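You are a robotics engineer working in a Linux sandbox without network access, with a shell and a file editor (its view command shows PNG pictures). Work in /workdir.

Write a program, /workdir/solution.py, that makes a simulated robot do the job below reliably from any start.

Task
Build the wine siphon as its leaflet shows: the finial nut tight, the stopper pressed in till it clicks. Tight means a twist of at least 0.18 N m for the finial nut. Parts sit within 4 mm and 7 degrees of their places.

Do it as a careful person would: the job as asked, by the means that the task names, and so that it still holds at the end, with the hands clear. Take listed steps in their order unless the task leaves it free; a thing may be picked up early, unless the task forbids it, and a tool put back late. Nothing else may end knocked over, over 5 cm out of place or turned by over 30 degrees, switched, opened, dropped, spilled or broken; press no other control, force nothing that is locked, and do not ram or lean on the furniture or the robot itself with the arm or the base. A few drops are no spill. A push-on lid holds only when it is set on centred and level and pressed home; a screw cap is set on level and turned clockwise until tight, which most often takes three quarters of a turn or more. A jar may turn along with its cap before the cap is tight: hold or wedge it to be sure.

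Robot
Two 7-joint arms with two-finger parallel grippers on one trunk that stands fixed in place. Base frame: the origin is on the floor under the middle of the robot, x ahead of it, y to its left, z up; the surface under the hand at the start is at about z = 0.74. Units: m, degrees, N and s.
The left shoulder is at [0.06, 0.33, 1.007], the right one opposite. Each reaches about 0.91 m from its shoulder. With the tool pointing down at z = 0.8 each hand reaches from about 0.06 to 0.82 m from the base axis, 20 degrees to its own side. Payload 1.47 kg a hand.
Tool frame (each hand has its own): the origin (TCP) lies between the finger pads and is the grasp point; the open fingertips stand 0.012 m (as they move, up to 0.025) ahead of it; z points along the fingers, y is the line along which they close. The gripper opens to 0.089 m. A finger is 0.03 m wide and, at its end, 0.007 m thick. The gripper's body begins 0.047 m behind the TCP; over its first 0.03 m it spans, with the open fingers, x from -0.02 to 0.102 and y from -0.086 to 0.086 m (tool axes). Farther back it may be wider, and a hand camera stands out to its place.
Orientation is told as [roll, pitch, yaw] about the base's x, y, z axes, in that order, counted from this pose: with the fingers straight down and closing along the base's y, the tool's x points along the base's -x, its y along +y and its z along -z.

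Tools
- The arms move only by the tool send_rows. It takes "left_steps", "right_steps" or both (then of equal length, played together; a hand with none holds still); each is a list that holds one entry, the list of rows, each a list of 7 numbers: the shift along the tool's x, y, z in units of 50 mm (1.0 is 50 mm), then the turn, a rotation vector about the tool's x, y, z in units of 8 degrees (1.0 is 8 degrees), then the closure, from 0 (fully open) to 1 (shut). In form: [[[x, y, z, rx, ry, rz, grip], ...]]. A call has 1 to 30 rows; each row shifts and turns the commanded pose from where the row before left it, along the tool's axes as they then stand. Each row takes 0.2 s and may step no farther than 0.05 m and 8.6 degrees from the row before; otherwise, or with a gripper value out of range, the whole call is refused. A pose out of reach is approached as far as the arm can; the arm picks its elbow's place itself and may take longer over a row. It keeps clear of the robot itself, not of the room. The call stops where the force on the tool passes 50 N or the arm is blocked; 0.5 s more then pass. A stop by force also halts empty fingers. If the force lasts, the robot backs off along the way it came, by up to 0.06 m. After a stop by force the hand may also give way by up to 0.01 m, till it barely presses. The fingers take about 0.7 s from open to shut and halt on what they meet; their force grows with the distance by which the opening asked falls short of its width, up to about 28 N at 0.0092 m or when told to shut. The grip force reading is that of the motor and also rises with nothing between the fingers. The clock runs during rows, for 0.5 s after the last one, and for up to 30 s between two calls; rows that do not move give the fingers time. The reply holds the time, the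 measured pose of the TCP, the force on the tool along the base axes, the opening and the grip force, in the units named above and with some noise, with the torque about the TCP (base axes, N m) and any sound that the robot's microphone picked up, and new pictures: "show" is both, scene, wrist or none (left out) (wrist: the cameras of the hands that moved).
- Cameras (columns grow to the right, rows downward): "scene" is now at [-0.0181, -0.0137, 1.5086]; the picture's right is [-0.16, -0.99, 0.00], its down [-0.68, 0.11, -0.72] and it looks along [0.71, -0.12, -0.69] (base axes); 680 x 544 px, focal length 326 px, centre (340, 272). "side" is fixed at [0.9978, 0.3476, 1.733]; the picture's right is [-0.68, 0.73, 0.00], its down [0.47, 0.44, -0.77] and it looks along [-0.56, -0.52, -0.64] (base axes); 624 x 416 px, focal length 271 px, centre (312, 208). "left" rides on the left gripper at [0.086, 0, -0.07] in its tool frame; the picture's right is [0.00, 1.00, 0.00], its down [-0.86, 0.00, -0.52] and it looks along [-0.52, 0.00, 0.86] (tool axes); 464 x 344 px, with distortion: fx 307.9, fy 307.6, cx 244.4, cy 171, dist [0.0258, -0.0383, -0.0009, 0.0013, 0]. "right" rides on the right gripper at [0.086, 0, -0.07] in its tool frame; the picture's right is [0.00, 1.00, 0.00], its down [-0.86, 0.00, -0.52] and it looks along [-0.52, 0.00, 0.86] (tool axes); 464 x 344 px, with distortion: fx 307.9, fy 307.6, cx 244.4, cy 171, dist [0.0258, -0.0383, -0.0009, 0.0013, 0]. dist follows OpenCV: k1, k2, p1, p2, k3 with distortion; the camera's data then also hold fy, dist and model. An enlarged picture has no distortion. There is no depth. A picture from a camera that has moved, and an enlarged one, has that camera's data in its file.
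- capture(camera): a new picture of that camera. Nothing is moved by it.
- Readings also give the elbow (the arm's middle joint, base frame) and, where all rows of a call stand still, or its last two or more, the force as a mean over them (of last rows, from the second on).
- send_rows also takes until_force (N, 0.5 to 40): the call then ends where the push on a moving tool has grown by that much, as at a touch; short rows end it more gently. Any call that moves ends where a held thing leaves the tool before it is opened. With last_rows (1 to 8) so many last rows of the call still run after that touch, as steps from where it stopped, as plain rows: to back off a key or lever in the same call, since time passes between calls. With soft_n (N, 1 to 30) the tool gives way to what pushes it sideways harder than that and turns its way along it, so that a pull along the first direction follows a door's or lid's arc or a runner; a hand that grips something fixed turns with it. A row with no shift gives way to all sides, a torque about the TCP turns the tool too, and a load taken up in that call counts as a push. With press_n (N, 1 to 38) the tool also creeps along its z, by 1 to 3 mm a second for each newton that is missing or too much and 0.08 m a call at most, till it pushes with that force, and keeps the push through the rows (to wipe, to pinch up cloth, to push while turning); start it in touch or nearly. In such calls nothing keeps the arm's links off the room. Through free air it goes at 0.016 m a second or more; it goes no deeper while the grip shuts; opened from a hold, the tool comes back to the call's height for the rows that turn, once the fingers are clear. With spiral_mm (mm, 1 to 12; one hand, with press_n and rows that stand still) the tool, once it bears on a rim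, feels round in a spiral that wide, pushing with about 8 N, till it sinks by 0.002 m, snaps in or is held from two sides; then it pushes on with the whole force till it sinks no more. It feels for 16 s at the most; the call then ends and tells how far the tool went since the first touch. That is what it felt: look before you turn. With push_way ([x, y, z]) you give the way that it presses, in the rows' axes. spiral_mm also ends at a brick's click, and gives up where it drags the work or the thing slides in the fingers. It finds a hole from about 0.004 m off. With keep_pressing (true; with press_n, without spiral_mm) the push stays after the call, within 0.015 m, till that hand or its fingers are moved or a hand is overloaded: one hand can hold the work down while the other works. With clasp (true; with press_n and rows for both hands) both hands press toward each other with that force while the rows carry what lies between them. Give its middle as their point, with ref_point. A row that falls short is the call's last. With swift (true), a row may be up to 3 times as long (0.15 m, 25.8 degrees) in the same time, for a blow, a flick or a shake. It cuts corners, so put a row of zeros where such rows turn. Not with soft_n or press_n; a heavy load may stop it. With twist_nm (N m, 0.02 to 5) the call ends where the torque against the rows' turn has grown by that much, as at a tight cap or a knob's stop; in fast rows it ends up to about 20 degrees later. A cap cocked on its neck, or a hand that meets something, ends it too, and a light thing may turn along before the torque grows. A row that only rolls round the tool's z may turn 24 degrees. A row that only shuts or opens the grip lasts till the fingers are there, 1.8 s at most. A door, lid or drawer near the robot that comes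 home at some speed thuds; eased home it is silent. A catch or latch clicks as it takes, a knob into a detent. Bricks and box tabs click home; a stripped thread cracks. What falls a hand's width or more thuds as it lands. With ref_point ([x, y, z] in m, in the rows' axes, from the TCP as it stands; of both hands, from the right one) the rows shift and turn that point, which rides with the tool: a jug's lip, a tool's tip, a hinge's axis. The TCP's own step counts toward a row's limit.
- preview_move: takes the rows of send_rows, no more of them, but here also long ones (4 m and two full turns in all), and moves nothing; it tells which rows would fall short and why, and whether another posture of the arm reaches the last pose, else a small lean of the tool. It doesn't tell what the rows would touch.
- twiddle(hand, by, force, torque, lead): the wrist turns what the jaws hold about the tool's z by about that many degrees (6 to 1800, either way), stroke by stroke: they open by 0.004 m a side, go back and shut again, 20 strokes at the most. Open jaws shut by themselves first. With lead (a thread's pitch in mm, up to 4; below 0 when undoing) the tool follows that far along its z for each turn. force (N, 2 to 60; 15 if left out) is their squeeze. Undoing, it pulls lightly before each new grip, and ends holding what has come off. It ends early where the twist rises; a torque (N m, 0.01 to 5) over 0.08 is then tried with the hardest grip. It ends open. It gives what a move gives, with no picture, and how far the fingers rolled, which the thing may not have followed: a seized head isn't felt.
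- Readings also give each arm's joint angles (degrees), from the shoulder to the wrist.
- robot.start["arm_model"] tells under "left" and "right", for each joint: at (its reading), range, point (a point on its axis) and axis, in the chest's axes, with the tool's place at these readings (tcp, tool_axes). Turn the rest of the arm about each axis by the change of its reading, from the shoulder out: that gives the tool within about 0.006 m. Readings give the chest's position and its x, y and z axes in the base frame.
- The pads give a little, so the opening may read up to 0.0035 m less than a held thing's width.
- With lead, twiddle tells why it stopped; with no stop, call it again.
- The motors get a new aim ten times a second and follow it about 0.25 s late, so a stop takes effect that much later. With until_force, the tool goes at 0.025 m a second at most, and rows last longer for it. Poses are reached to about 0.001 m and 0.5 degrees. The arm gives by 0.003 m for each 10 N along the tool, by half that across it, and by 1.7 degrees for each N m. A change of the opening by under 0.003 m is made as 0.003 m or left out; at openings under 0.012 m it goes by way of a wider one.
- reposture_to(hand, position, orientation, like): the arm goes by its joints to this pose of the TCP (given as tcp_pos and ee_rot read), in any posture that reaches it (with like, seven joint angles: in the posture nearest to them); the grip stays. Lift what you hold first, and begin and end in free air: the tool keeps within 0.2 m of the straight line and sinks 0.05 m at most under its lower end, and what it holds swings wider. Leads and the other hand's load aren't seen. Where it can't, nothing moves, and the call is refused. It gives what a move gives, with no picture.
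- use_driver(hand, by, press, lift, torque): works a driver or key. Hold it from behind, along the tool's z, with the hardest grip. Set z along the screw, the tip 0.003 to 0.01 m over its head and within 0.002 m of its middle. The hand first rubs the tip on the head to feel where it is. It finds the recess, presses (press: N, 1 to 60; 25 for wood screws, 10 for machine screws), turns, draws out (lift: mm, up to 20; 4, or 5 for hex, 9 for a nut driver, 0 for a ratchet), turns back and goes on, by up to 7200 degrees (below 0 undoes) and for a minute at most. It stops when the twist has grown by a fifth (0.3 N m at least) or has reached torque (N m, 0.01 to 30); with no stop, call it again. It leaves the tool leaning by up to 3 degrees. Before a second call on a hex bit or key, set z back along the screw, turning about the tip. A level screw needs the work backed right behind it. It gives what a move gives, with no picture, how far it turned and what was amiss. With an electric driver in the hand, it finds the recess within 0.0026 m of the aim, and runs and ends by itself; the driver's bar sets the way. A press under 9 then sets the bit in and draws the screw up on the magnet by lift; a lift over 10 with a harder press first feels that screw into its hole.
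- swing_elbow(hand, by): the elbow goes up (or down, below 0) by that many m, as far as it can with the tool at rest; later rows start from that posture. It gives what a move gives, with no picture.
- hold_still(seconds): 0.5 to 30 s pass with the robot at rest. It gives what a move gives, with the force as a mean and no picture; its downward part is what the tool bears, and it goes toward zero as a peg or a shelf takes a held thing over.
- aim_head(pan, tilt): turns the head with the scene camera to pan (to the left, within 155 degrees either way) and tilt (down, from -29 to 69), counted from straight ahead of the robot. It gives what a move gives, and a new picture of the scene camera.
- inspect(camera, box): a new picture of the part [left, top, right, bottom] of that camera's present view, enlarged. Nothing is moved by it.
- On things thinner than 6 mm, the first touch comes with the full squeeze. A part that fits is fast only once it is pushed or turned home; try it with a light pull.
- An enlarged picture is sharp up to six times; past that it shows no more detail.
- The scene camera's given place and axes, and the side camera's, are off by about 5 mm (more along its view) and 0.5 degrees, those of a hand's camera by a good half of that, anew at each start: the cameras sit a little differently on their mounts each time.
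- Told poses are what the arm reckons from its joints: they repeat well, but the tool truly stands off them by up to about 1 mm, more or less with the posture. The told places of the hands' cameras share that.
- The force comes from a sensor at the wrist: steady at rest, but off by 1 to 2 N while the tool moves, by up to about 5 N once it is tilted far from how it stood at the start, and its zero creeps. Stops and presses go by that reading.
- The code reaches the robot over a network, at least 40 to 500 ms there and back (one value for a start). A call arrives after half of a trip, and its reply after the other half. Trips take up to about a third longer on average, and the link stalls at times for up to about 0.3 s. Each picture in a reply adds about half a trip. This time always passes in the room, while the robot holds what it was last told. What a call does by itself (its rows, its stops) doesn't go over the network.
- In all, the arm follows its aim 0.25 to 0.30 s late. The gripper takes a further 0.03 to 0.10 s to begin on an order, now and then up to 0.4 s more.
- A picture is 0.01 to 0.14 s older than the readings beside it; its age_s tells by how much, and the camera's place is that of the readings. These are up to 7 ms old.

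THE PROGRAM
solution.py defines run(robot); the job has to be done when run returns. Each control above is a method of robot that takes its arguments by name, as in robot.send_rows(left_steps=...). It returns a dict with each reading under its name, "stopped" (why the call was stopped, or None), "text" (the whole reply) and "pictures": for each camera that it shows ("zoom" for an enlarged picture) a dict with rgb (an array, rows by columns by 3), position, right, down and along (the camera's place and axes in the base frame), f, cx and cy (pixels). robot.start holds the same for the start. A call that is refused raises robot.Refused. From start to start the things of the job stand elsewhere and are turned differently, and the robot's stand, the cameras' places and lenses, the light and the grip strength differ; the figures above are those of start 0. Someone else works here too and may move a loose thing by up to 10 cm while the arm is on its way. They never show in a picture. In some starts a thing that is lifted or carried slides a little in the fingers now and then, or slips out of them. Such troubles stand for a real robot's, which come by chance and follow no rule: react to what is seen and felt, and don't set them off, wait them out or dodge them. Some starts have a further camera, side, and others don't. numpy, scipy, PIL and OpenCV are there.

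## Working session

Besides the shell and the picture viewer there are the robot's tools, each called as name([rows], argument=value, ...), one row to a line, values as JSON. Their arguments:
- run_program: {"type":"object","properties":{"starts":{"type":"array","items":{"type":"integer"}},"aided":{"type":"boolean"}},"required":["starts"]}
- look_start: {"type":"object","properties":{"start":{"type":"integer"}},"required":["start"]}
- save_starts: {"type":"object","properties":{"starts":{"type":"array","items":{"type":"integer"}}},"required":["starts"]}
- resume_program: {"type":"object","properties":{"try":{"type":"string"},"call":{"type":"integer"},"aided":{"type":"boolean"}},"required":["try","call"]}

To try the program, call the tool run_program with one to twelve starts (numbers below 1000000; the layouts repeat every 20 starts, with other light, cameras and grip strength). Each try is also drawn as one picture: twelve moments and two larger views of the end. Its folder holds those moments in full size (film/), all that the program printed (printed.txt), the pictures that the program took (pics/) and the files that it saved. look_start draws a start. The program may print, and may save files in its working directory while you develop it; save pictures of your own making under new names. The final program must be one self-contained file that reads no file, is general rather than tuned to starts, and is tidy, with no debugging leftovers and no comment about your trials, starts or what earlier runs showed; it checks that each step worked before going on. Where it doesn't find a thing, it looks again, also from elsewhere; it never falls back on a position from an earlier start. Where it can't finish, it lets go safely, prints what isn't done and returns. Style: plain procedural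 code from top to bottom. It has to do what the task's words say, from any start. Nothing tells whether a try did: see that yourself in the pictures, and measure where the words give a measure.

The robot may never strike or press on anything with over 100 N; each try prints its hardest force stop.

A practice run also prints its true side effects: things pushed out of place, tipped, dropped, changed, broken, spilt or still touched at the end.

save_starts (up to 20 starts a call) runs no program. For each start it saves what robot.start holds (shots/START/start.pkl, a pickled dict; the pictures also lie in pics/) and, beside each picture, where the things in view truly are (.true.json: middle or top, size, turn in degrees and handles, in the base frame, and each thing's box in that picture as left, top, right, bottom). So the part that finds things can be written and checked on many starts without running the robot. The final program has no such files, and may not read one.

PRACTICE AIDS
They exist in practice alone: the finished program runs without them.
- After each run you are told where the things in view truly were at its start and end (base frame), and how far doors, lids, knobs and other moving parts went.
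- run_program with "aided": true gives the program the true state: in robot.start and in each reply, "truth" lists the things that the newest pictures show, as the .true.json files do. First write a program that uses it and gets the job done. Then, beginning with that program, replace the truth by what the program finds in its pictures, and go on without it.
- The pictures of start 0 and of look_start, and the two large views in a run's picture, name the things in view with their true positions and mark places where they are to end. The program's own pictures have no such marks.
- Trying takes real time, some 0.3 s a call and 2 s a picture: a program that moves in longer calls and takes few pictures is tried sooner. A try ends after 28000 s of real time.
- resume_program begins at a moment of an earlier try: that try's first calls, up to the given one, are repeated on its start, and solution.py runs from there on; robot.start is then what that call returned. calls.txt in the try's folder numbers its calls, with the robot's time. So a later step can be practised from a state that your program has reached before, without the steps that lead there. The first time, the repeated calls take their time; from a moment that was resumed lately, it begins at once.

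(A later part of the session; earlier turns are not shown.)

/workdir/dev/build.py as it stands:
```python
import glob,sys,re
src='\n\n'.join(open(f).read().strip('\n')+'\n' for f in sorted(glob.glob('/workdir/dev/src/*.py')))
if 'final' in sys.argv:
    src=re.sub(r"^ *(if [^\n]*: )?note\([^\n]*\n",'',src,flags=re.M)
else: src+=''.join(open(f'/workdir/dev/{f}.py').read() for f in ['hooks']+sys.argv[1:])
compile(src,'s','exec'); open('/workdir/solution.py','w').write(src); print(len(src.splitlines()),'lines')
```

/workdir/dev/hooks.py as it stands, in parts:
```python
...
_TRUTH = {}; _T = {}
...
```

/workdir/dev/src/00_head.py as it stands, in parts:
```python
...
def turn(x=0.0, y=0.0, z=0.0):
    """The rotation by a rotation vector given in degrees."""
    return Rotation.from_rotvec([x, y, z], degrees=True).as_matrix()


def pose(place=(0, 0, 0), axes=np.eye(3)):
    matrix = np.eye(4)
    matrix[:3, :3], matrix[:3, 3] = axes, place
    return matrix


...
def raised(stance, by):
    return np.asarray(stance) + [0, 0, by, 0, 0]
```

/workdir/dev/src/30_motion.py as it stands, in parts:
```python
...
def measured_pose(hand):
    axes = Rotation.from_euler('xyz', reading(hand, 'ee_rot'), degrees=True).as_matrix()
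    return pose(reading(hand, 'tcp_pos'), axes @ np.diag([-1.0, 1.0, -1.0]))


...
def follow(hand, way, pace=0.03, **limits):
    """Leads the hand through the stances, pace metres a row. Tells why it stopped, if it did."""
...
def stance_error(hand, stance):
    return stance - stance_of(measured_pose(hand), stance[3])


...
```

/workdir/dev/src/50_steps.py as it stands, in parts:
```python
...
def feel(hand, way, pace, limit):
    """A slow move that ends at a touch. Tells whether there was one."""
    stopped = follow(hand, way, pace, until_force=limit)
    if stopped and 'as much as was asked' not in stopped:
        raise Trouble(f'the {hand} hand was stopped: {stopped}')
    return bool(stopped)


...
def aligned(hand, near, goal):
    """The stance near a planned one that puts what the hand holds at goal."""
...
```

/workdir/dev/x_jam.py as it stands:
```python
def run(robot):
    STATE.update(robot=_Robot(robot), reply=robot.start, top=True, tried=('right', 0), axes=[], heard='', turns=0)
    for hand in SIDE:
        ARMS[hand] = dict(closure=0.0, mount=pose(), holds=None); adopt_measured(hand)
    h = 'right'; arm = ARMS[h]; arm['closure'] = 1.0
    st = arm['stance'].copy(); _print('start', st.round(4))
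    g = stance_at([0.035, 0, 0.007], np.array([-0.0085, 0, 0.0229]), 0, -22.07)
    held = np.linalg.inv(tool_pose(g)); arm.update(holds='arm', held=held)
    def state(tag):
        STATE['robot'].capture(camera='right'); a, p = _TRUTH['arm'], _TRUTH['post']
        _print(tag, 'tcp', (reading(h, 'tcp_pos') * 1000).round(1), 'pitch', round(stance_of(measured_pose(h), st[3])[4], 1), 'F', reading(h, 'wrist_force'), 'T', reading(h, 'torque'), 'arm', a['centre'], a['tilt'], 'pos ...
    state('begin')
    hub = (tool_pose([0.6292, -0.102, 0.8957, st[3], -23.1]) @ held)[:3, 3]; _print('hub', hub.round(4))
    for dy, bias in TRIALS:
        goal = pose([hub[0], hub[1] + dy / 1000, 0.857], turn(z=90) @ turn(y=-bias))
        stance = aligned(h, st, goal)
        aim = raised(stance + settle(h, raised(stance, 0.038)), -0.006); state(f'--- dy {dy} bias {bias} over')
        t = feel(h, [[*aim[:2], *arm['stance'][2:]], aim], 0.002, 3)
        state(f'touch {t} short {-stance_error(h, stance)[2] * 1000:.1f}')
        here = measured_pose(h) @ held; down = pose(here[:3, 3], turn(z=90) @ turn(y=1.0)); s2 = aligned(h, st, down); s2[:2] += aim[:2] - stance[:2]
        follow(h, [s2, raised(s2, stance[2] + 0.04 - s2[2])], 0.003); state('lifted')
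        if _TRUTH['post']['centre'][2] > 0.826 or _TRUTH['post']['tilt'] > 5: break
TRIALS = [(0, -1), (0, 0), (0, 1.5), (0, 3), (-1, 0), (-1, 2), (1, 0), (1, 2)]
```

```bash
cd /workdir/dev; cat src/00_head.py src/10_shapes.py
```

```text
"""Builds the wine siphon, part by part in the order of its leaflet.

The hand cameras find each part by the outline of its shape. A part is looked at again just
before it is taken, measured in the fingers together with its seat, lowered by feel, and
looked at once more after it is let go.
"""
import itertools
import math
from collections import namedtuple

import cv2
import numpy as np
from numpy.lib.stride_tricks import sliding_window_view
from scipy import fft
from scipy.spatial.transform import Rotation


class Trouble(Exception):
    """A step has not worked."""


TABLE = 0.74
SIDE = {'left': 1, 'right': -1}
STATE = {}      # the robot, its newest reply, the map of the table and how the present step has gone
ARMS = {}       # for each hand: its commanded pose and closure, its camera's offset and what it holds
PLACES = {}     # for each thing that stands somewhere: its pose as last seen
RIDERS = {'foot': [], 'holder': []}     # the parts that are built, and those that wait in the holder
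LOST = set()    # the things that are no longer where they were seen
RANDOM = np.random.default_rng(1)


# ---------------------------------------------------------------- poses

def turn(x=0.0, y=0.0, z=0.0):
    """The rotation by a rotation vector given in degrees."""
    return Rotation.from_rotvec([x, y, z], degrees=True).as_matrix()


def pose(place=(0, 0, 0), axes=np.eye(3)):
    matrix = np.eye(4)
    matrix[:3, :3], matrix[:3, 3] = axes, place
    return matrix


def carry(where, points):
    return np.asarray(points) @ where[:3, :3].T + where[:3, 3]


def heading(vector):
    return math.degrees(math.atan2(vector[1], vector[0]))


def angle_between(a, b):
    return math.degrees(math.atan2(np.linalg.norm(np.cross(a, b)), np.dot(a, b)))


def wrap(angle, period=360):
    return (angle + period / 2) % period - period / 2


def tool_pose(stance):
    """A stance is x, y, z, yaw and pitch; with pitch above 0 the camera's side is the low one."""
    return pose(stance[:3], turn(z=stance[3]) @ turn(y=-stance[4]) @ np.diag([-1.0, 1.0, -1.0]))


def raised(stance, by):
    return np.asarray(stance) + [0, 0, by, 0, 0]


# ---------------------------------------------------------------- shapes (given in mm, kept in m)

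def loft(rings):
    """A mesh through equally long rings: its edges (two ends, two face normals) and its triangles."""
    here = np.array(rings, float) / 1000
    onward = np.roll(here, -1, axis=1)
    normals = np.cross(onward[1:] - here[:-1], here[1:] - onward[:-1])
    normals /= np.linalg.norm(normals, axis=2, keepdims=True) + 1e-18
    edges = [np.stack([here[:-1], here[1:], normals, np.roll(normals, 1, axis=1)], axis=2),
             np.stack([here[1:-1], onward[1:-1], normals[:-1], normals[1:]], axis=2)]
    if np.allclose(here[0], here[-1]):
        edges.append(np.stack([here[0], onward[0], normals[-1], normals[0]], axis=1))
    faces = [np.stack([here[:-1], onward[:-1], onward[1:]], axis=2),
             np.stack([here[:-1], onward[1:], here[1:]], axis=2)]
    return np.concatenate([e.reshape(-1, 4, 3) for e in edges]), np.concatenate(faces).reshape(-1, 3, 3)


def ring(outline, z):
    return np.column_stack([outline, np.full(len(outline), z)])


def rectangle(a, b):
    return np.array([[a, b], [-a, b], [-a, -b], [a, -b]], float)


def solid(outline, profile, at=(0, 0)):
    """The outline, scaled and raised by each pair of the profile."""
    return loft([ring(outline * scale + at, z) for scale, z in profile])


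def slab(outline, bottom, top, at=(0, 0)):
    return solid(outline, [(0, bottom), (1, bottom), (1, top), (0, top)], at)


def sleeve(outline, outer, inner, bottom, top, at=(0, 0)):
    return solid(outline, [(outer, bottom), (outer, top), (inner, top), (inner, bottom), (outer, bottom)], at)


def joined(*meshes):
    return np.concatenate([m[0] for m in meshes]), np.concatenate([m[1] for m in meshes])


def placed(mesh, where):
    edges = np.concatenate([carry(where, mesh[0][:, :2]), mesh[0][:, 2:] @ where[:3, :3].T], axis=1)
    return edges, carry(where, mesh[1])


SQUARE = rectangle(1, 1)
ROUND = 1.003 * np.array([[math.cos(a), math.sin(a)] for a in np.arange(32) * math.pi / 16])
BLADE = np.array([(50.9, 11.7), (40.8, 12.9), (37.9, 26.7), (26, 18.8), (16.2, 23.7)])
PLATE = [ring(rectangle(55 - inset, 95 - inset), z)
         for inset, z in ((2.7, 0), (0.3, 2.5), (0.3, 13.5), (0.6, 14.7), (1.5, 15.6), (2.7, 16))]
STUD = solid(ROUND, [(0, 124), (3, 124), (3, 133.5), (2, 135), (0, 135)])
SHAPES = {
    'foot': joined(loft([PLATE[0] * [0, 0, 1], *PLATE, PLATE[-1] * [0, 0, 1]]),
                   sleeve(ROUND, 33.6, 30.3, 16, 19, (0, 40)), sleeve(SQUARE, 12.8, 7.35, 16, 56, (0, -50))),
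    'holder': joined(slab(rectangle(35, 117), 0, 5), slab(15 * SQUARE, 5, 40, (0, -92.3)),
                     slab(15.3 * SQUARE, 5, 14, (0, -44.3)), slab(18 * SQUARE, 5, 40, (0, 2.5)),
                     slab(28 * SQUARE, 5, 55.6, (0, 82.3))),
    'dish': solid(ROUND, [(0, 0), (29, 0), (29, 14), (25.8, 14), (25.8, 4), (0, 4)]),
    'cup': solid(ROUND, [(0, 0), (19, 0), (23, 47.6), (20, 47.6), (16, 4), (0, 4)]),
    'post': joined(solid(SQUARE, [(0, 0), (5, 0), (7, 2), (7, 101), (5, 101), (5, 120.5), (3, 124), (0, 124)]), STUD),
    'arm': joined(sleeve(SQUARE, 11.9, 5.5, 0, 12), slab(rectangle(22.8, 6), 0, 12, (34.7, 0)),
                  sleeve(ROUND, 33, 26, 0, 12, (90, 0))),
    'leaf': joined(sleeve(SQUARE, 11.9, 5.7, 0, 12),
                   slab(np.array([(61.7, 0), *BLADE, (10.5, 0), *BLADE[::-1] * [1, -1]]) - [30, 0], 0, 2.8, (30, 0))),
    'nut': solid(ROUND, [(0, 0), (9, 0), (9, 11.2), (13.2, 14.1), (13.2, 25.3), (3, 35.2), (0, 35.2)]),
    'cork': solid(ROUND, [(24.5, 0), (24.5, 8), (30, 8), (30, 18), (21, 18), (21, 0), (24.5, 0)]),
    'flask': solid(ROUND, [(0, 0), (4.5, 0), (7, 12), (20, 35), (20, 49.5), (27.5, 50), (34, 60), (38.3, 70),
                           (39.8, 80), (38.3, 90), (35, 100), (27.5, 110), (19.5, 120), (15.5, 127), (15.5, 154),
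                           (12.4, 154), (12.4, 127), (0, 127)]),
    'tube': solid(ROUND, [(0, 0), (6.5, 0), (10.4, 5), (10.4, 70), (16, 70), (16, 82), (8.35, 82), (8.35, 60),
                          (0, 60)]),
    'stopper': solid(ROUND, [(0, 0), (6.5, 0), (7.9, 1.5), (7.9, 9), (13, 9), (13, 22.3), (12.6, 23.7),
                             (11.7, 24.6), (10.3, 25), (0, 25)]),
}
IN_HOLDER = {'post': pose([0, -0.0923, 0.005]), 'stopper': pose([0, -0.0443, 0.005]),
             'tube': pose([0, 0.0025, 0.005]), 'flask': pose([0, 0.0823, 0.0057])}
RESTS = {'dish': [0], 'cup': [0, 85], 'post': [0, 90], 'arm': [0], 'leaf': [0], 'nut': [0, 90, 70], 'cork': [0],
         'flask': [0, 63], 'tube': [0, 86], 'stopper': [0, 90, 180]}      # the tilts at which a part comes to rest
TOPPLING = ('post', 'flask', 'tube')
PERIODS = {'foot': 360, 'holder': 360, 'arm': 360, 'leaf': 360, 'post': 90}
TINTS = {'dish': (0.08, -0.09, 0.2), 'nut': (0.07, -0.23, 0.1), 'leaf': (-0.15, -0.11, 0.1),
         'cup': (-0.03, 0, 0.08), 'cork': (-0.01, -0.03, 0.08)}
# Weights for the logarithms of red, green and blue, whose sum is about 1 higher on a part than on wood.
COLOURS = {'dish': (4, 0, -2), 'cup': (-3, 4, 3), 'post': (-5, 0, 3), 'arm': (-5, 0, 3), 'leaf': (-5, 6, -1),
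           'nut': (1, 3, -4), 'cork': (1, 4, -2), 'flask': (-3, 3, -1), 'tube': (-3, 0, 3), 'stopper': (2, -3, 1)}


# ---------------------------------------------------------------- how the parts are taken and where they go

Seat = namedtuple('Seat', 'parent mouth depth slack push')
Grip = namedtuple('Grip', 'point lowest width opening')
Plan = namedtuple('Plan', 'cost hand grip spot grasp release')


def seat_in(parent, mouth, depth, slack, push):
    """Where a part enters, how deep it goes and how far short of that it may seem (mm), and the push it may get (N)."""
    return Seat(parent, np.array(mouth) / 1000, depth / 1000, slack / 1000, push)


def grip_at(x, z, lowest, width, opening):
    """Where the pads take a part, how low on it they may come, its width there and the opening around it (mm)."""
    return Grip(np.array([x, 0, z]) / 1000, lowest / 1000, width / 1000, opening / 1000)


# In the leaflet's order. The arm's weight leans the post a little.
SEATS = {'dish': seat_in('foot', (0, 40, 19), 3, 1.4, 3),
         'cup': seat_in('foot', (0, 40, 30), 10, 2.8, 3),
         'post': seat_in('foot', (0, -50, 56), 40, 3.5, 10),
         'arm': seat_in('foot', (0, -49.7, 151), 34, 3.5, 10),
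         'leaf': seat_in('foot', (0, -48.7, 151), 22, 5.6, 8),
         'nut': seat_in('foot', (0, -48.6, 151), 3.5, 2.8, 3),
         'cork': seat_in('arm', (90, 0, 12), 8, 2.5, 3),
         'flask': seat_in('cork', (0, 0, 18), 50, 3.5, 6),
         'tube': seat_in('flask', (0, 0, 154), 70, 3.5, 6),
         'stopper': seat_in('tube', (0, 0, 82), 7.3, 2.5, 6)}
SEAT_YAWS = {'arm': 90, 'leaf': -90}
DROOPS = {'arm': pose([0, 0, 0.001], turn(y=4.2)), 'leaf': pose([0, 0, 0.004], turn(y=13))}    # until the nut is tight
MAY_LEAN = {'dish': 2.4, 'arm': 9, 'leaf': 20}
MAY_STRAY = {'cup': 0.0028}
PLAY = {'cork': 0.0012, 'flask': 0.0007, 'tube': 0.0015, 'stopper': 0.0015}
THREAD = 0.0062

# The first grip is the usual one. The others free a part that has fallen into a tight place.
GRIPS = {'dish': [grip_at(0, 9.5, 5, 58, opening) for opening in (76, 67)],
         'cup': [grip_at(0, 42, 28, 45, opening) for opening in (66, 55)],
         'post': [grip_at(0, 92, 60, 14, 34), *(grip_at(0, z, z - 20, 14, 26) for z in (92, 70, 48, 26))],
         'arm': [grip_at(35, 7, 2, 12, 32), grip_at(35, 7, 2, 12, 22), grip_at(90, 7, 2, 66, 78)],
         'leaf': [grip_at(0, 8.5, 4.5, 24, opening) for opening in (44, 33)],
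         'nut': [grip_at(0, 19.7, 2.5, 27, opening) for opening in (46, 35)],
         'cork': [grip_at(0, 14, 10, 60, opening) for opening in (78, 69)],
         'flask': [grip_at(0, 144, 132, 31, opening) for opening in (52, 41)],
         'tube': [grip_at(0, 77, 71.5, 32, 48), *(grip_at(0, z, z - 10, 21, 32) for z in (48, 25))],
         'stopper': [grip_at(0, 18, 11.5, 26, opening) for opening in (40, 34)]}

WIDEST = 0.0888
POSTURE = [25, -45, -25, 134, -16, 86, -130]
LOOKOUTS = [[(0.33, 0.33, 0.28), (0.33, 0.1, 0.28), (0.5, 0.1, 0.32), (0.5, 0.33, 0.32)],
            [(0.42, 0.48, 0.32), (0.42, 0.21, 0.32), (0.58, 0.21, 0.34), (0.56, 0.46, 0.34)]]
SEEN = 0.35     # the share of a thing's edges that has to show for it to count as seen


def finger_reach(gap):
    """How far the fingertips stand ahead of the TCP at this opening."""
    return float(np.interp(gap, [0, 0.013, 0.026, 0.044, 0.062, 0.076, WIDEST],
                           [0.0245, 0.0255, 0.0255, 0.024, 0.0211, 0.0176, 0.0127]))


def finger_mesh(gap, whole=True):
    """Both fingers in the tool's frame: pad, plate and rib, and if whole the knuckle too."""
    tip, inside = finger_reach(gap) * 1000, gap * 500
    layers = [(15.3, 1.4, 41, 2.1, 0, 2.4), (15.9, 0, 41, 2.7, 2.4, 6.9), (7.5, 10.5, 53, 1, 6.9, 14)]
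    pieces = []
    for half, front, back, bevel, near, far in layers + whole * [(13, 38, 66, 1, 2, 30)]:
        outline = np.array([(half, tip - back), (half, tip - front - bevel), (half - bevel, tip - front),
                            (bevel - half, tip - front), (-half, tip - front - bevel), (-half, tip - back)])
        middle = outline.mean(axis=0)
        pieces += [slab(outline - middle, inside + near, inside + far, middle),
                   slab(outline - middle, -inside - far, -inside - near, middle)]
    return placed(joined(*pieces), pose(axes=turn(x=90)))
```

```bash
cd /workdir/dev; cat src/30_motion.py src/40_plan.py
```

```text
# ---------------------------------------------------------------- moving the arms

def call(control, **arguments):
    try:
        STATE['reply'] = getattr(STATE['robot'], control)(**arguments)
    except STATE['robot'].Refused as refusal:
        raise Trouble(f'{control} was refused: {refusal}') from None
    STATE['heard'] += str(STATE['reply'].get('heard') or '')
    return STATE['reply']


def reading(hand, name):
    return np.array(STATE['reply'][f'{hand}_{name}'])


def measured_pose(hand):
    axes = Rotation.from_euler('xyz', reading(hand, 'ee_rot'), degrees=True).as_matrix()
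    return pose(reading(hand, 'tcp_pos'), axes @ np.diag([-1.0, 1.0, -1.0]))


def shoulder(hand):
    return np.array([0.06, 0.33 * SIDE[hand], 1.007])


def bearing(hand, place):
    return heading(np.asarray(place)[:3] - shoulder(hand))


def stance_of(tool, near_yaw):
    """The stance nearest to a tool pose, with its yaw counted on from near_yaw."""
    yaw = near_yaw + wrap(heading(tool[:3, 1]) - 90 - near_yaw)
    pitch = math.degrees(math.atan2(tool[:3, 2] @ turn(z=yaw)[:, 0], -tool[2, 2]))
    return np.array([*tool[:3, 3], yaw, pitch])


def adopt_measured(hand):
    """Goes on from where the hand is. The last joint tells how far its yaw is wound."""
    tool = measured_pose(hand)
    wound = SIDE[hand] * (reading(hand, 'joint angles')[6] + 160)
    ARMS[hand]['aim'], ARMS[hand]['stance'] = tool, stance_of(tool, bearing(hand, tool[:3, 3]) + wound)


def rows_through(start, stances, closure):
    rows = []
    for stance in stances:
        goal = tool_pose(stance)
        step = np.linalg.inv(start) @ goal
        spin = Rotation.from_matrix(step[:3, :3]).as_rotvec(degrees=True)
        rows.append([*(step[:3, 3] / 0.05).tolist(), *(spin / 8).tolist(), closure])
        start = goal
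    return rows


def along_way(way, marks, wanted):
    return np.stack([np.interp(wanted, marks, column) for column in way.T], axis=1)


def follow(hand, way, pace=0.03, **limits):
    """Leads the hand through the stances, pace metres a row. Tells why it stopped, if it did."""
    arm = ARMS[hand]
    way = np.vstack([arm['stance'], way])
    legs = np.diff(way, axis=0)
    lengths = np.maximum(np.linalg.norm(legs[:, :3], axis=1) / pace, np.linalg.norm(legs[:, 3:], axis=1) / 7.5)
    marks = np.concatenate([[0], np.cumsum(lengths + 1e-6)])
    bounds = np.linspace(0, marks[-1], math.ceil(marks[-1] / 26) + 1)
    for begin, end in zip(bounds, bounds[1:]):
        count = math.ceil(end - begin) + 2
        speeds = np.minimum(1, np.minimum(np.arange(1, count + 1), np.arange(count, 0, -1)) / 2.5)
        stances = along_way(way, marks, begin + np.cumsum(speeds) / speeds.sum() * (end - begin))
        rows = rows_through(arm['aim'], [*stances, stances[-1], stances[-1]], arm['closure'])
        stopped = call('send_rows', **{hand + '_steps': [rows]}, **limits)['stopped']
        if stopped:
            passed = along_way(way, marks, np.linspace(begin, end, 2000))
            nearest = passed[np.argmin(np.linalg.norm(passed[:, :3] - reading(hand, 'tcp_pos'), axis=1))]
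            if "row's line" in stopped:
                arm['stance'], arm['aim'] = nearest, tool_pose(nearest)
            else:
                adopt_measured(hand)
            return stopped
        arm['stance'], arm['aim'] = stances[-1], tool_pose(stances[-1])
    return None


def stance_error(hand, stance):
    return stance - stance_of(measured_pose(hand), stance[3])


def move(hand, way, pace=0.03):
    """A move through free air that has to arrive."""
    goal = np.atleast_2d(way)[-1]
    for _ in range(2):
        stopped = follow(hand, way, pace)
        if stopped:
            raise Trouble(f'the {hand} hand was stopped: {stopped}')
        error = stance_error(hand, goal)
        if np.linalg.norm(error[:3]) < 0.003 and np.linalg.norm(error[3:]) < 2:
            return
        call('hold_still', seconds=0.5)
        adopt_measured(hand)
        way = goal
    raise Trouble(f'the {hand} hand falls short of {np.round(goal, 3)}')


def set_grip(hand, gap):
    """Opens the fingers to gap, or shuts them with 0. Returns the opening that results."""
    ARMS[hand]['closure'] = float(np.clip(1 - gap / WIDEST, 0, 1))
    call('send_rows', **{hand + '_steps': [[[0, 0, 0, 0, 0, 0, ARMS[hand]['closure']]] * 2]})
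    return float(reading(hand, 'finger_gap'))


# ---------------------------------------------------------------- planning

FOREARM = np.array([(along, across, 0.17 * along - 0.06) for along in np.arange(-0.03, 0.28, 0.03)
                    for across in np.arange(-0.12, 0.13, 0.03) if abs(across) < 0.1 + 0.1 * along])


def wound_by(hand, stance):
    return SIDE[hand] * (stance[3] - bearing(hand, stance))


def strain(hand, stance):
    """0 for a stance well within the arm's range, 1 near its limit."""
    tool = tool_pose(stance)
    back = shoulder(hand) - carry(tool, [0, 0, -0.247])
    along = back @ tool[:3, 2]
    stretch = math.hypot(along, np.linalg.norm(back - along * tool[:3, 2]) - 0.076)
    across = max(-SIDE[hand] * stance[1], SIDE[hand] * back[1] - 0.33)
    return max(0, (stretch - 0.56) / 0.075, (0.25 - math.hypot(*back[:2])) / 0.08, (across - 0.12) / 0.09,
               (abs(wound_by(hand, stance) - 157) - 115) / 25)


def forearm_points(hand, tool):
    """Points under the wrist and under all ways that the forearm may take from there."""
    wrist = carry(tool, [0, 0, -0.247])
    back = shoulder(hand) - wrist
    inward = back - back @ tool[:3, 2] * tool[:3, 2]
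    return carry(pose(wrist + 0.076 * inward / np.linalg.norm(inward), turn(z=heading(back))), FOREARM)


def room(hand, stance, maps, points):
    """How far the hand could sink from a stance before its fingers, its body or the forearm came too near something."""
    tool = tool_pose(stance)
    return min(clearance(maps[0], carry(tool, points[0])), clearance(maps[1], carry(tool, points[1])) - 0.006,
               clearance(maps[2], forearm_points(hand, tool)))


def vantage(hand, stance, rise, tilts=(1,)):
    """A stance over the given one, as high and as nearly upright as the arm's range and the room allow."""
    maps, points = height_map(ARMS[hand]['holds']), hand_points(WIDEST * (1 - ARMS[hand]['closure']))
    for tilt, share in itertools.product(tilts, (1, 0.7, 0.4)):
        above = raised(stance, rise * share) * [1, 1, 1, 1, tilt]
        if strain(hand, above) <= 1 and room(hand, above, maps, points) > 0.005:
            break
    return above


def lacking(hand, stance, maps, points):
    """How far a stance has to be raised for the points and the forearm to pass well over everything."""
    tool = tool_pose(stance)
    return max(0, 0.02 - clearance(maps[2], np.vstack([carry(tool, points), forearm_points(hand, tool)])))


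def route(hand, start, goal, maps, points):
    """Stances from start to goal that keep the points over everything and the arm in range, or None."""
    def drawn_in(stance):
        reach = stance[:2] - shoulder(hand)[:2]
        return np.array([*(shoulder(hand)[:2] + reach * 0.45 / np.linalg.norm(reach)), *stance[2:]])

    limit = max(1, strain(hand, start), strain(hand, goal)) + 0.1
    for corners in ([start, goal], [start, drawn_in(start), drawn_in(goal), goal]):
        way = np.vstack([np.linspace(a, b, math.ceil(max(abs(b - a) / [0.012, 0.012, 0.03, 5, 4])) + 2)
                         for a, b in zip(corners, corners[1:])])
        way[:, 2] += [lacking(hand, stance, maps, points) for stance in way]
        way[:, 2] = np.minimum(np.maximum.accumulate(way[:, 2]), np.maximum.accumulate(way[::-1, 2])[::-1])
        if max(strain(hand, stance) for stance in way) <= limit:
            return np.vstack([way, goal])
    return None


def in_reach(hand, stances):
    """Asks the robot whether the hand can follow these stances from where it is."""
    way = np.vstack([ARMS[hand]['stance'], stances])
    marks = np.cumsum(np.r_[0, np.linalg.norm(np.diff(way, axis=0) / [1, 1, 1, 250, 100], axis=1) + 1e-6])
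    stances = along_way(way, marks, np.linspace(0, marks[-1], 31)[1:])
    rows = rows_through(ARMS[hand]['aim'], stances, ARMS[hand]['closure'])
    try:
        text = STATE['robot'].preview_move(**{hand + '_steps': [rows]})['text']
    except STATE['robot'].Refused:
        return True
    if 'fall short' in text: note('preview', text[text.index('fall short'):][:200])
    return 'fall short' not in text


def upright(where):
    return where[2, 2] > 0.7


def on_end(where):
    return abs(where[2, 2]) > 0.7


def leans(where, yaw):
    """How far a part's axis leans along a heading, and how far across it."""
    along, across, up = where[:3, 2] @ turn(z=yaw)
    return math.degrees(math.atan2(along, up)), math.degrees(math.asin(min(1, abs(across))))


def pad_spot(name, grip, *holds):
    """The point of the tool that meets the grip's point, with the pads' corners clear in each pose and pitch."""
    across, back = np.meshgrid(np.arange(-11, 11.1, 0.5), np.arange(0, 14, 0.25))
    merit = np.minimum(back, 0.35 * (15.5 - abs(across))) + 0.01 * back
    for where, pitch in holds:
        below, lean = grip.point[2] - grip.lowest, math.radians(pitch)
        if name not in DROOPS and not near_seat(name, where):
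            below = carry(where, grip.point)[2] - TABLE - 0.0025
        merit[15.5 * abs(math.sin(lean)) - across * math.sin(lean) + back * math.cos(lean) > below * 1000] = -1
    best = merit.argmax()
    spot = np.array([across.flat[best] / 1000, 0, finger_reach(grip.width) - back.flat[best] / 1000])
    return spot if merit.flat[best] > 1 else None


def stance_at(point, spot, yaw, pitch):
    """The stance that brings a spot of the tool to a point."""
    return np.array([*(point - tool_pose([0, 0, 0, yaw, pitch])[:3, :3] @ spot), yaw, pitch])


def fouls(name, grip, where, stance):
    """Tells whether some other piece of a part would meet the fingers or the gripper's body."""
    x, y, z = carry(np.linalg.inv(tool_pose(stance)) @ where, SHAPES[name][0][:, 0]).T
    between = (abs(x) < 0.015) & (z < finger_reach(grip.width) - 0.002)
    return z.min() < -0.044 or abs(y[between]).max(initial=0) > grip.width / 2 + 0.004


def load_points(name, held):
    """A held part as points in the tool's frame. The post may slide down as far as its stud."""
    corners = SHAPES[name][0][:, 0]
    return carry(held, np.vstack([corners, corners - [0, 0, 0.04 * (name == 'post')]]))


def facing(where):
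    """The heading of a standing part's x axis, or of a lying part's bottom."""
    return heading(where[:3, 0] if on_end(where) else -where[:3, 2])


def top_over_pads(name, grip, stance):
    lowest = carry(tool_pose(stance), hand_points(grip.width)[0])[:, 2].min()
    return carry(PLACES[name], SHAPES[name][1])[..., 2].max() - lowest


def seat_of(name):
    seat = SEATS[name]
    base = PLACES[seat.parent] if seat.parent in ('foot', *RIDERS['foot']) else seat_of(seat.parent)
    return pose(carry(base, seat.mouth) - [0, 0, seat.depth], turn(z=facing(PLACES['foot']) + SEAT_YAWS.get(name, 0)))


def near_seat(name, where):
    return np.linalg.norm(where[:3, 3] - seat_of(name)[:3, 3]) < 0.015


def slots_of(name):
    return [PLACES['holder'] @ IN_HOLDER[name]] if name in IN_HOLDER else []


def in_slot(name, where):
    return any(abs(slot - where)[:3, 3].max() < 0.005 and tilt_of(where) < 10 for slot in slots_of(name))


def depth_at(name, goal):
    """How deep a part goes in on its way to goal."""
    return SEATS[name].depth if near_seat(name, goal) else 0.052 * in_slot(name, goal)


def tip_stance(point, yaw, pitch):
    """The stance that sets the lowest part of the shut fingertips on a point."""
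    return stance_at(point, [np.clip(pitch / 500, -0.014, 0.014), 0, finger_reach(0)], yaw, pitch)


def rate(hand, stance, maps, points, rise, stroke=0):
    """Winds a stance into the wrist's range and tells how awkward it is, with room to rise and to turn."""
    stance[3] += SIDE[hand] * (wrap(wound_by(hand, stance) - 157) + 157 - wound_by(hand, stance))
    effort = max(strain(hand, stance - [0, 0, 0, stroke, 0]), strain(hand, raised(stance, rise)))
    if effort > 1.13 or room(hand, stance, maps, points) < 0:
        return math.inf, stance
    tight = clearance(maps[2], carry(tool_pose(stance), points[1])) < 0.015
    return effort ** 2 + 2 * (effort > 1) + 0.5 * tight + abs(wound_by(hand, stance) - 60) / 600, stance


def options(name, grip, where, goal, maps):
    """Plans to take a part where it is and to set it at goal, the best first."""
    points, screwing = hand_points(grip.opening), name == 'nut' and near_seat(name, goal)
    step = {'arm': 180, 'leaf': 90, 'post': 90}.get(name, 15) if on_end(where) else 180
    extras = [0] if screwing else [0, 11, -11, 22, -22, 33, -33, 44, -44]
    rise, plans, ends = depth_at(name, goal) + 0.03, [], {}
    for hand, offset, extra in itertools.product(SIDE, range(0, 360, step), extras):
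        along, across = leans(where, facing(where) + offset)
        tipping = 4 * round(wrap(along - leans(goal, facing(goal) + offset)[0]) / 4)
        pitch = extra - tipping / (1 if screwing else 2)
        if across > (20 if name in PERIODS else 8) or max(abs(pitch), abs(pitch + tipping)) > 57:
            continue
        spot = pad_spot(name, grip, (where, pitch), (goal, pitch + tipping))
        if spot is None:
            continue
        grasp = stance_at(carry(where, grip.point), spot, facing(where) + offset, pitch)
        first, grasp = rate(hand, grasp, maps, points, 0.07)
        if first == math.inf or fouls(name, grip, where, grasp):
            continue
        first += abs(pitch) / 30 + across / 20
        first += sum(0.3 + 0.3 * (abs(yaw - grasp[3]) < 40) for tried, yaw in STATE['failed'] if tried == hand)
        for spin in range(0, 360, PERIODS.get(name, 15) if upright(goal) else 360):
            key = hand, (offset + spin) % 360, pitch + tipping, *spot
            if key not in ends:
                release = stance_at(carry(goal, grip.point), spot, facing(goal) + offset + spin, pitch + tipping)
                ends[key] = rate(hand, release, maps, points, rise, 100 * screwing)
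            second, release = ends[key]
            if second < math.inf:
                cost = first + second + abs(release[3] - grasp[3]) / 600 + 0.6 * (name in PERIODS and spin > 0)
                plans.append(Plan(cost, hand, grip, spot, grasp, release))
    return sorted(plans, key=lambda plan: plan.cost)
```

```bash
cd /workdir/dev; python3 - <<'E'
s=open('x_jam.py').read()
a=s.index("        here = measured_pose(h) @ held;"); b=s.index("        if _TRUTH['post']['centre'][2] > 0.826")
s=s[:a]+'''        for more in (2.5, 5):
            if -stance_error(h, stance)[2] < 0.0035: break
            here = measured_pose(h) @ held
            s2 = aligned(h, st, pose([*goal[:2, 3], here[2, 3]], turn(z=90) @ turn(y=-bias - more))); s3 = aligned(h, st, pose(goal[:3, 3], turn(z=90) @ turn(y=-bias - more)))
            s2[:2] += aim[:2] - stance[:2]
            follow(h, [s2], 0.002); state(f'pitched {more}')
            t = feel(h, raised(s2, s3[2] - 0.006 - s2[2]), 0.002, 3)
            state(f'touch {t} short {-stance_error(h, s3)[2] * 1000:.1f}')
            if -stance_error(h, s3)[2] < 0.0035: break
        here = measured_pose(h) @ held; down = pose([*goal[:2, 3], here[2, 3] + 0.001], turn(z=90) @ turn(y=-3.0)); s2 = aligned(h, st, down); s2[:2] += aim[:2] - stance[:2]
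        follow(h, [s2, raised(s2, stance[2] + 0.04 - s2[2])], 0.003); state('lifted')
'''+s[b:]
s=s.replace("TRIALS = [(0, -1), (0, 0), (0, 1.5), (0, 3), (-1, 0), (-1, 2), (1, 0), (1, 2)]","TRIALS = [(0, 4), (0, 2), (0, 6), (0, 1), (0, 0), (0, -1)]")
open('x_jam.py','w').write(s)
E
python3 build.py x_jam
```

```text
1912 lines
```

resume_program(try="025_start300", call=119, aided=true)

```text
start 300: the program ran to its end; ended at 427 s after 53 calls; force stops 0; side effects: ws arm is still touched; picture: runs/029_start300/film.png
truly, at the start (base frame, m): copper drip dish middle [0.495, -0.07, 0.747], turned -24.0 degrees; stoneware tasting cup middle [0.498, 0.073, 0.764], turned 38.0 degrees; square iron post middle [0.633, 0.108, 0.813], turned -96.0 degrees; ring arm middle [0.644, -0.285, 0.746], turned 11.0 degrees; iron vine leaf middle [0.508, -0.331, 0.746], turned 18.0 degrees; cork ring middle [0.671, -0.467, 0.749], turned -94.0 degrees; siphon flask middle [0.65, 0.282, 0.823], turned 84.0 degrees; ice tube middle [0.642, 0.202, 0.786], turned 84.0 degrees; finial nut middle [0.503, -0.183, 0.753], turned -90.0 degrees; tube stopper middle [0.637, 0.156, 0.757], turned 84.0 degrees; siphon foot middle [0.63, -0.09, 0.768], turned -90.0 degrees; siphon leaflet middle [0.844, -0.341, 0.873], turned -86.0 degrees; parts holder middle [0.642, 0.2, 0.768], turned -96.0 degrees
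truly, at the end (base frame, m): copper drip dish middle [0.63, -0.049, 0.763], turned -24.0 degrees; stoneware tasting cup middle [0.63, -0.049, 0.784], turned 39.0 degrees; square iron post middle [0.63, -0.14, 0.824], turned -90.0 degrees; ring arm middle [0.63, -0.083, 0.901], turned -90.0 degrees; iron vine leaf middle [0.508, -0.331, 0.746], turned 18.0 degrees; cork ring middle [0.671, -0.467, 0.749], turned -94.0 degrees; siphon flask middle [0.65, 0.282, 0.823], turned 84.0 degrees; ice tube middle [0.642, 0.202, 0.786], turned 84.0 degrees; finial nut middle [0.496, -0.22, 0.757], turned 135.0 degrees; tube stopper middle [0.637, 0.156, 0.757], turned 84.0 degrees; siphon foot middle [0.63, -0.09, 0.768], turned -90.0 degrees; tap leaflet middle [0.811, 0.13, 0.873], turned 90.0 degrees; siphon leaflet middle [0.844, -0.341, 0.873], turned -86.0 degrees; parts holder middle [0.642, 0.2, 0.768], turned -96.0 degrees
63, -0.082, 0.903] 1 post [0.63, -0.14, 0.824] 0
--- dy 0 bias 6 over tcp [ 629.5 -106.   930.1] pitch -16.3 F [ 0.1  0.3 -2.3] T [-0.1   0.01 -0.01] arm [0.63, -0.084, 0.905] 2 post [0.63, -0.14, 0.824] 0
touch True short -0.6 tcp [ 629.6 -106.8  891.4] pitch -16.3 F [ 0.3 -0.1 -1.6] T [-0.04  0.04 -0.02] arm [0.63, -0.085, 0.866] 2 post [0.63, -0.14, 0.824] 0
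lifted tcp [ 629.8 -105.5  931.3] pitch -19.2 F [-0.3  0.1 -2.5] T [-0.09 -0.05  0.01] arm [0.63, -0.085, 0.905] 1 post [0.63, -0.14, 0.824] 0
--- dy 0 bias 1 over tcp [ 629.1 -103.   925.9] pitch -20.9 F [-0.1  0.4 -2.3] T [-0.1  -0.02  0.  ] arm [0.629, -0.083, 0.899] 3 post [0.63, -0.14, 0.824] 0
touch True short -0.7 tcp [ 629.7 -103.1  888.3] pitch -21.0 F [ 0.3 -0.2 -1.2] T [-0.04  0.03 -0.01] arm [0.63, -0.083, 0.861] 3 post [0.63, -0.139, 0.824] 1
lifted tcp [ 629.  -103.2  929.4] pitch -19.4 F [ 0.  -0.2 -2.5] T [-0.04  0.    0.  ] arm [0.629, -0.083, 0.903] 1 post [0.63, -0.14, 0.824] 0
--- dy 0 bias 0 over tcp [ 629.  -102.7  927.1] pitch -22.2 F [ 0.1  0.2 -2.2] T [-0.07  0.01 -0.01] arm [0.629, -0.083, 0.899] 4 post [0.63, -0.14, 0.824] 0
touch True short 7.6 tcp [ 629.4 -102.5  896. ] pitch -22.2 F [ 0.3  0.2 -2.4] T [-0.04  0.05 -0.01] arm [0.63, -0.083, 0.868] 4 post [0.63, -0.139, 0.824] 1
pitched 2.5 tcp [ 629.2 -103.8  898. ] pitch -19.7 F [ 0.1 -0.2 -2.3] T [-0.03 -0.01  0.  ] arm [0.63, -0.083, 0.871] 2 post [0.63, -0.139, 0.824] 1
touch True short -0.7 tcp [ 629.3 -103.9  889.2] pitch -19.7 F [ 0.1 -0.3 -1.7] T [-0.02 -0.01  0.01] arm [0.63, -0.083, 0.862] 2 post [0.63, -0.139, 0.824] 0
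lifted tcp [ 629.1 -104.1  928.4] pitch -19.2 F [-0.1 -0.1 -2.4] T [-0.04 -0.01 -0.01] arm [0.629, -0.083, 0.902] 1 post [0.63, -0.14, 0.824] 0
--- dy 0 bias -1 over tcp [ 629.5 -101.6  925.7] pitch -23.1 F [ 0.   0.  -2.4] T [-0.06 -0.01  0.  ] arm [0.63, -0.083, 0.898] 5 post [0.63, -0.14, 0.824] 0
touch True short 10.0 tcp [ 629.6 -102.   897.8] pitch -23.0 F [-0.1 -0.1 -1.9] T [0.03 0.02 0.01] arm [0.63, -0.083, 0.87] 5 post [0.63, -0.139, 0.824] 1
pitched 2.5 tcp [ 629.5 -103.3  899.7] pitch -20.9 F [ 0.3  0.1 -2.1] T [-0.06  0.03 -0.02] arm [0.63, -0.083, 0.872] 3 post [0.63, -0.139, 0.824] 1
touch True short -0.6 tcp [ 629.9 -103.2  888.7] pitch -20.9 F [ 0.1 -0.1 -1.8] T [-0.04  0.   -0.01] arm [0.63, -0.083, 0.861] 3 post [0.63, -0.139, 0.824] 1
lifted tcp [ 629.4 -103.7  927.7] pitch -19.4 F [-0.2  0.  -2.4] T [-0.06 -0.05  0.01] arm [0.63, -0.083, 0.901] 1 post [0.63, -0.14, 0.824] 0
```

```bash
cd /workdir/dev; cat t_held2.py; cat t_held.py; cat hooks.py
```

```text
import pickle,numpy as np
np.set_printoptions(suppress=True,precision=1,linewidth=200)
R=[r for r in pickle.load(open('/tmp/held.pkl','rb')) if abs(r[4][3])<100]
def pick(res,gain=0.1,thr=0.75,pen=0.1,swing=0,slide=0,order=(1,2,3)):
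    k=0; share=res[0,0]-pen*max(0,res[0,5]-0.8)
    for j in order:
        s=res[j,0]-swing*res[j,6]-slide*res[j,5]
        if share<thr and s>share+gain: k=j; share=s
    return np.r_[res[k,1:5],k]
rules={'now':lambda r:pick(r[3][0]),'pen0':lambda r:pick(r[3][0],pen=0),'swing.004':lambda r:pick(r[3][0],swing=0.004),'g.08 sw.004 sl.004':lambda r:pick(r[3][0],gain=0.08,swing=0.004,slide=0.004),
 'g.06 sw.004 sl.008':lambda r:pick(r[3][0],gain=0.06,swing=0.004,slide=0.008),
 'novel':lambda r:pick(r[3][1]),'novel sw':lambda r:pick(r[3][1],gain=0.08,swing=0.004,slide=0.004),'joint':lambda r:pick(r[3][2]),'joint sw':lambda r:pick(r[3][2],gain=0.08,swing=0.004,slide=0.004),'joint sw g.05':lambda r:pick(r[3][2],gain=0.05,swing=0.004,slide=0.004)}
for lab,f in rules.items():
    E=np.array([f(r) for r in R]); xy=np.hypot(E[:,0],E[:,1]); bad=(xy>3.8)|(abs(E[:,2])>2.8)|(abs(E[:,3])>5)
    print(f'{lab:20s} xy rms {np.sqrt(np.median(xy**2)):.2f} xy95 {np.percentile(xy,95):.2f} z95 {np.percentile(abs(E[:,2]),95):.2f} tilt95 {np.percentile(abs(E[:,3]),95):.2f} slid {int((E[:,4]>0).sum())} bad {bad.sum()}')
    print('      ',' '.join(f"{r[0][-3:]}/{r[1]}{r[2][:3]}:{int(e[4])}({np.hypot(*e[:2]):.0f},{e[2]:.0f},{e[3]:.0f})" for r,e,b in zip(R,E,bad) if b))
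exec(open('/workdir/dev/common.py').read())
from multiprocessing import Pool
SP=((0.4,0.3,0.4,0.5,1,0.5),(0.7,0.3,4,0.7,1.5,0.7),(0.7,0.3,4,1,7,1),(1,0.3,10,1.5,16,1.5))
def job(d):
    out=[]; taken=None; prev=None; last=None
    for f in sorted(glob.glob(d+'/v*.pkl'))[8:]:
        p=pickle.load(open(f,'rb')); name=p['holds']
        if not name: taken=None; last=None; continue
        if taken is None or name!=prev: taken=np.linalg.inv(p['view']['tool'])@p['places'][name]; last=None
        prev=name
        if name not in p['truth']: continue
        fresh(); v,p=load_look(f); t=p['truth'][name]; g=v['tool']@taken
        if np.linalg.norm(mid(name,g)-t['centre'])>0.05: continue
        others=[m[1] for m in scenery(name)]; pt=carry(g,GRIPS[name][0].point); T=v['tool'][:3,:3]; G=turn(z=heading(T[:,1])-90)
        nv=novel(v,name); sets=[[v],[nv]]
        if last is not None:
            M=v['tool']@np.linalg.inv(last['tool']); sets.append([nv,dict(last,camera=M@last['camera'],fingers=v['fingers'])])
        else: sets.append([nv])
        R=[]
        for k,views in enumerate(sets):
            if k==2 and len(views)==1: R.append(R[1]); continue
            res=[]
            for j,spread in enumerate(SP):
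                w,s=fit(views,SHAPES[name],g,spread,others,pose(pt,G if j else T))
                res.append((s,*((mid(name,w)-t['centre'])@G*1000),tilt_of(w)-t['tilt'],1000*np.linalg.norm(carry(w,GRIPS[name][0].point)-pt),angle_between(w[:3,2],g[:3,2])))
            R.append(res)
        out.append((d[-12:],f[-7:-4],name,np.array(R),np.r_[(mid(name,g)-t['centre'])@G*1000,tilt_of(g)-t['tilt']],last is not None))
        last=nv
    return out
if __name__=='__main__':
    ds=[d for d in sorted(glob.glob('/workdir/runs/02[01346]*')+glob.glob('/workdir/runs/019*')) if os.path.exists(d+'/v009.pkl') and pickle.load(open(d+'/v009.pkl','rb'))['truth']]
    print(len(ds))
    with Pool(2) as P: R=sum(P.map(job,ds,1),[])
    pickle.dump(R,open('/tmp/held.pkl','wb')); print(len(R))


# ================================================================ development hooks
import time as _time, traceback as _tb, pickle as _pk
np.set_printoptions(suppress=True, linewidth=250)
_LOG = open('log.txt', 'w'); _N = dict(look=0, t0=_time.time())
_NAMES={'copper drip dish':'dish','stoneware tasting cup':'cup','square iron post':'post','ring arm':'arm','iron vine leaf':'leaf','cork ring':'cork','siphon flask':'flask','ice tube':'tube','finial nut':'nut','tube stopper':'stopper','parts holder':'holder','siphon foot':'foot'}
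_TRUTH = {}; _T = {}
def _mid(name, where):
    v = SHAPES[name][1].reshape(-1, 3); return carry(where, (v.min(0) + v.max(0)) / 2)
def note(*a):
    _LOG.write(f"{STATE['reply']['time']:6.1f} L{_N['look']} " + ' '.join(map(str, a)) + '\n'); _LOG.flush()
    if a[0] == 'TROUBLE':
        _N['tr'] = _N.get('tr', 0) + 1
        if _N['tr'] > 16: raise RuntimeError('too many troubles')
def _take_truth(r):
    for t in r.get('truth') or []:
        if t['name'] in _NAMES: _TRUTH[_NAMES[t['name']]] = t
class _Robot:
    def __init__(self, robot): self._r = robot; self.start = robot.start; self.Refused = robot.Refused
    def __getattr__(self, k):
        def f(**kw):
            if STATE['reply']['time'] > 1500: raise RuntimeError('too long')
            t0 = _time.time(); r = getattr(self._r, k)(**kw); _take_truth(r); _T[k] = _T.get(k, 0) + _time.time() - t0
            if r.get('stopped') and 'as much as was asked' not in r['stopped']: note('STOP', k, r['stopped'])
            if r.get('heard'): note('HEARD', r['heard'])
            for key in r:
                if 'out of reach' in key: note('REACH', key)
            return r
        return f
_look, _refit, _run = look, refit, run
_print = print
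def print(*a):
    note('PRINT', *a)
    if not str(a[0]).startswith('Trying'): _print(*a)
def look(hand):
    v = _look(hand); _N['look'] += 1; v['n'] = _N['look']; v['draw'] = cv2.resize(v['rgb'], None, fx=1.5, fy=1.5, interpolation=cv2.INTER_CUBIC)
    cv2.putText(v['draw'], f"L{v['n']} {hand[0]}", (4, 22), 0, 0.7, (255, 255, 0), 2); cv2.imwrite(f"v{v['n']:03d}.jpg", v['draw'][..., ::-1])
    _pk.dump(dict(view={k: v[k] for k in ('camera', 'f', 'centre', 'rgb', 'tool', 'fingers')}, places=dict(PLACES), riders={k: list(x) for k, x in RIDERS.items()}, truth=dict(_TRUTH), hand=hand, holds=ARMS[hand]['holds'], gap=float(reading(hand, 'finger_gap'))), open(f"v{v['n']:03d}.pkl", 'wb'))
    return v
def refit(name, views, *a, **k):
    where, share = _refit(name, views, *a, **k); v = views[-1]
    if name in _TRUTH and STATE['robot'].start.get('truth'): note('      true err', name, ((_mid(name, where) - _TRUTH[name]['centre']) * 1000).round(1), 'tilt', round(angle_between(where[:3, 2], [0, 0, 1]), 1), _TRUTH[name]['tilt'])
    try:
        px, n, _ = expected_edges(v, placed(SHAPES[name], where), pose(where[:3, 3]), [m[1] for m in scenery(name)], True)
        m, s, _ = edge_misses(v, px, n, 2)
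        for p, mm, ss in zip(px, m, s):
            x, y = np.round((p + 0.5) * 1.5 - 0.5).astype(int); cv2.circle(v['draw'], (int(x), int(y)), 1, (0, 255, 0) if abs(mm) < 1 and ss > 3 else (255, 0, 255), -1)
        cv2.imwrite(f"v{v['n']:03d}.jpg", v['draw'][..., ::-1])
    except Exception: pass
    return where, share
def run(robot):
    try: _run(_Robot(robot))
    except Exception: note(_tb.format_exc()); print('CRASH', _tb.format_exc()[-80:])
    note('END real', round(_time.time() - _N['t0']), {k: round(v) for k, v in _T.items()}, 'cpu', round(_time.process_time()))
_survey = survey
def survey():
    _survey(); _pk.dump((dict(PLACES), STATE['foreign'], STATE['free'], STATE['wood']), open('world2.pkl', 'wb'))
```

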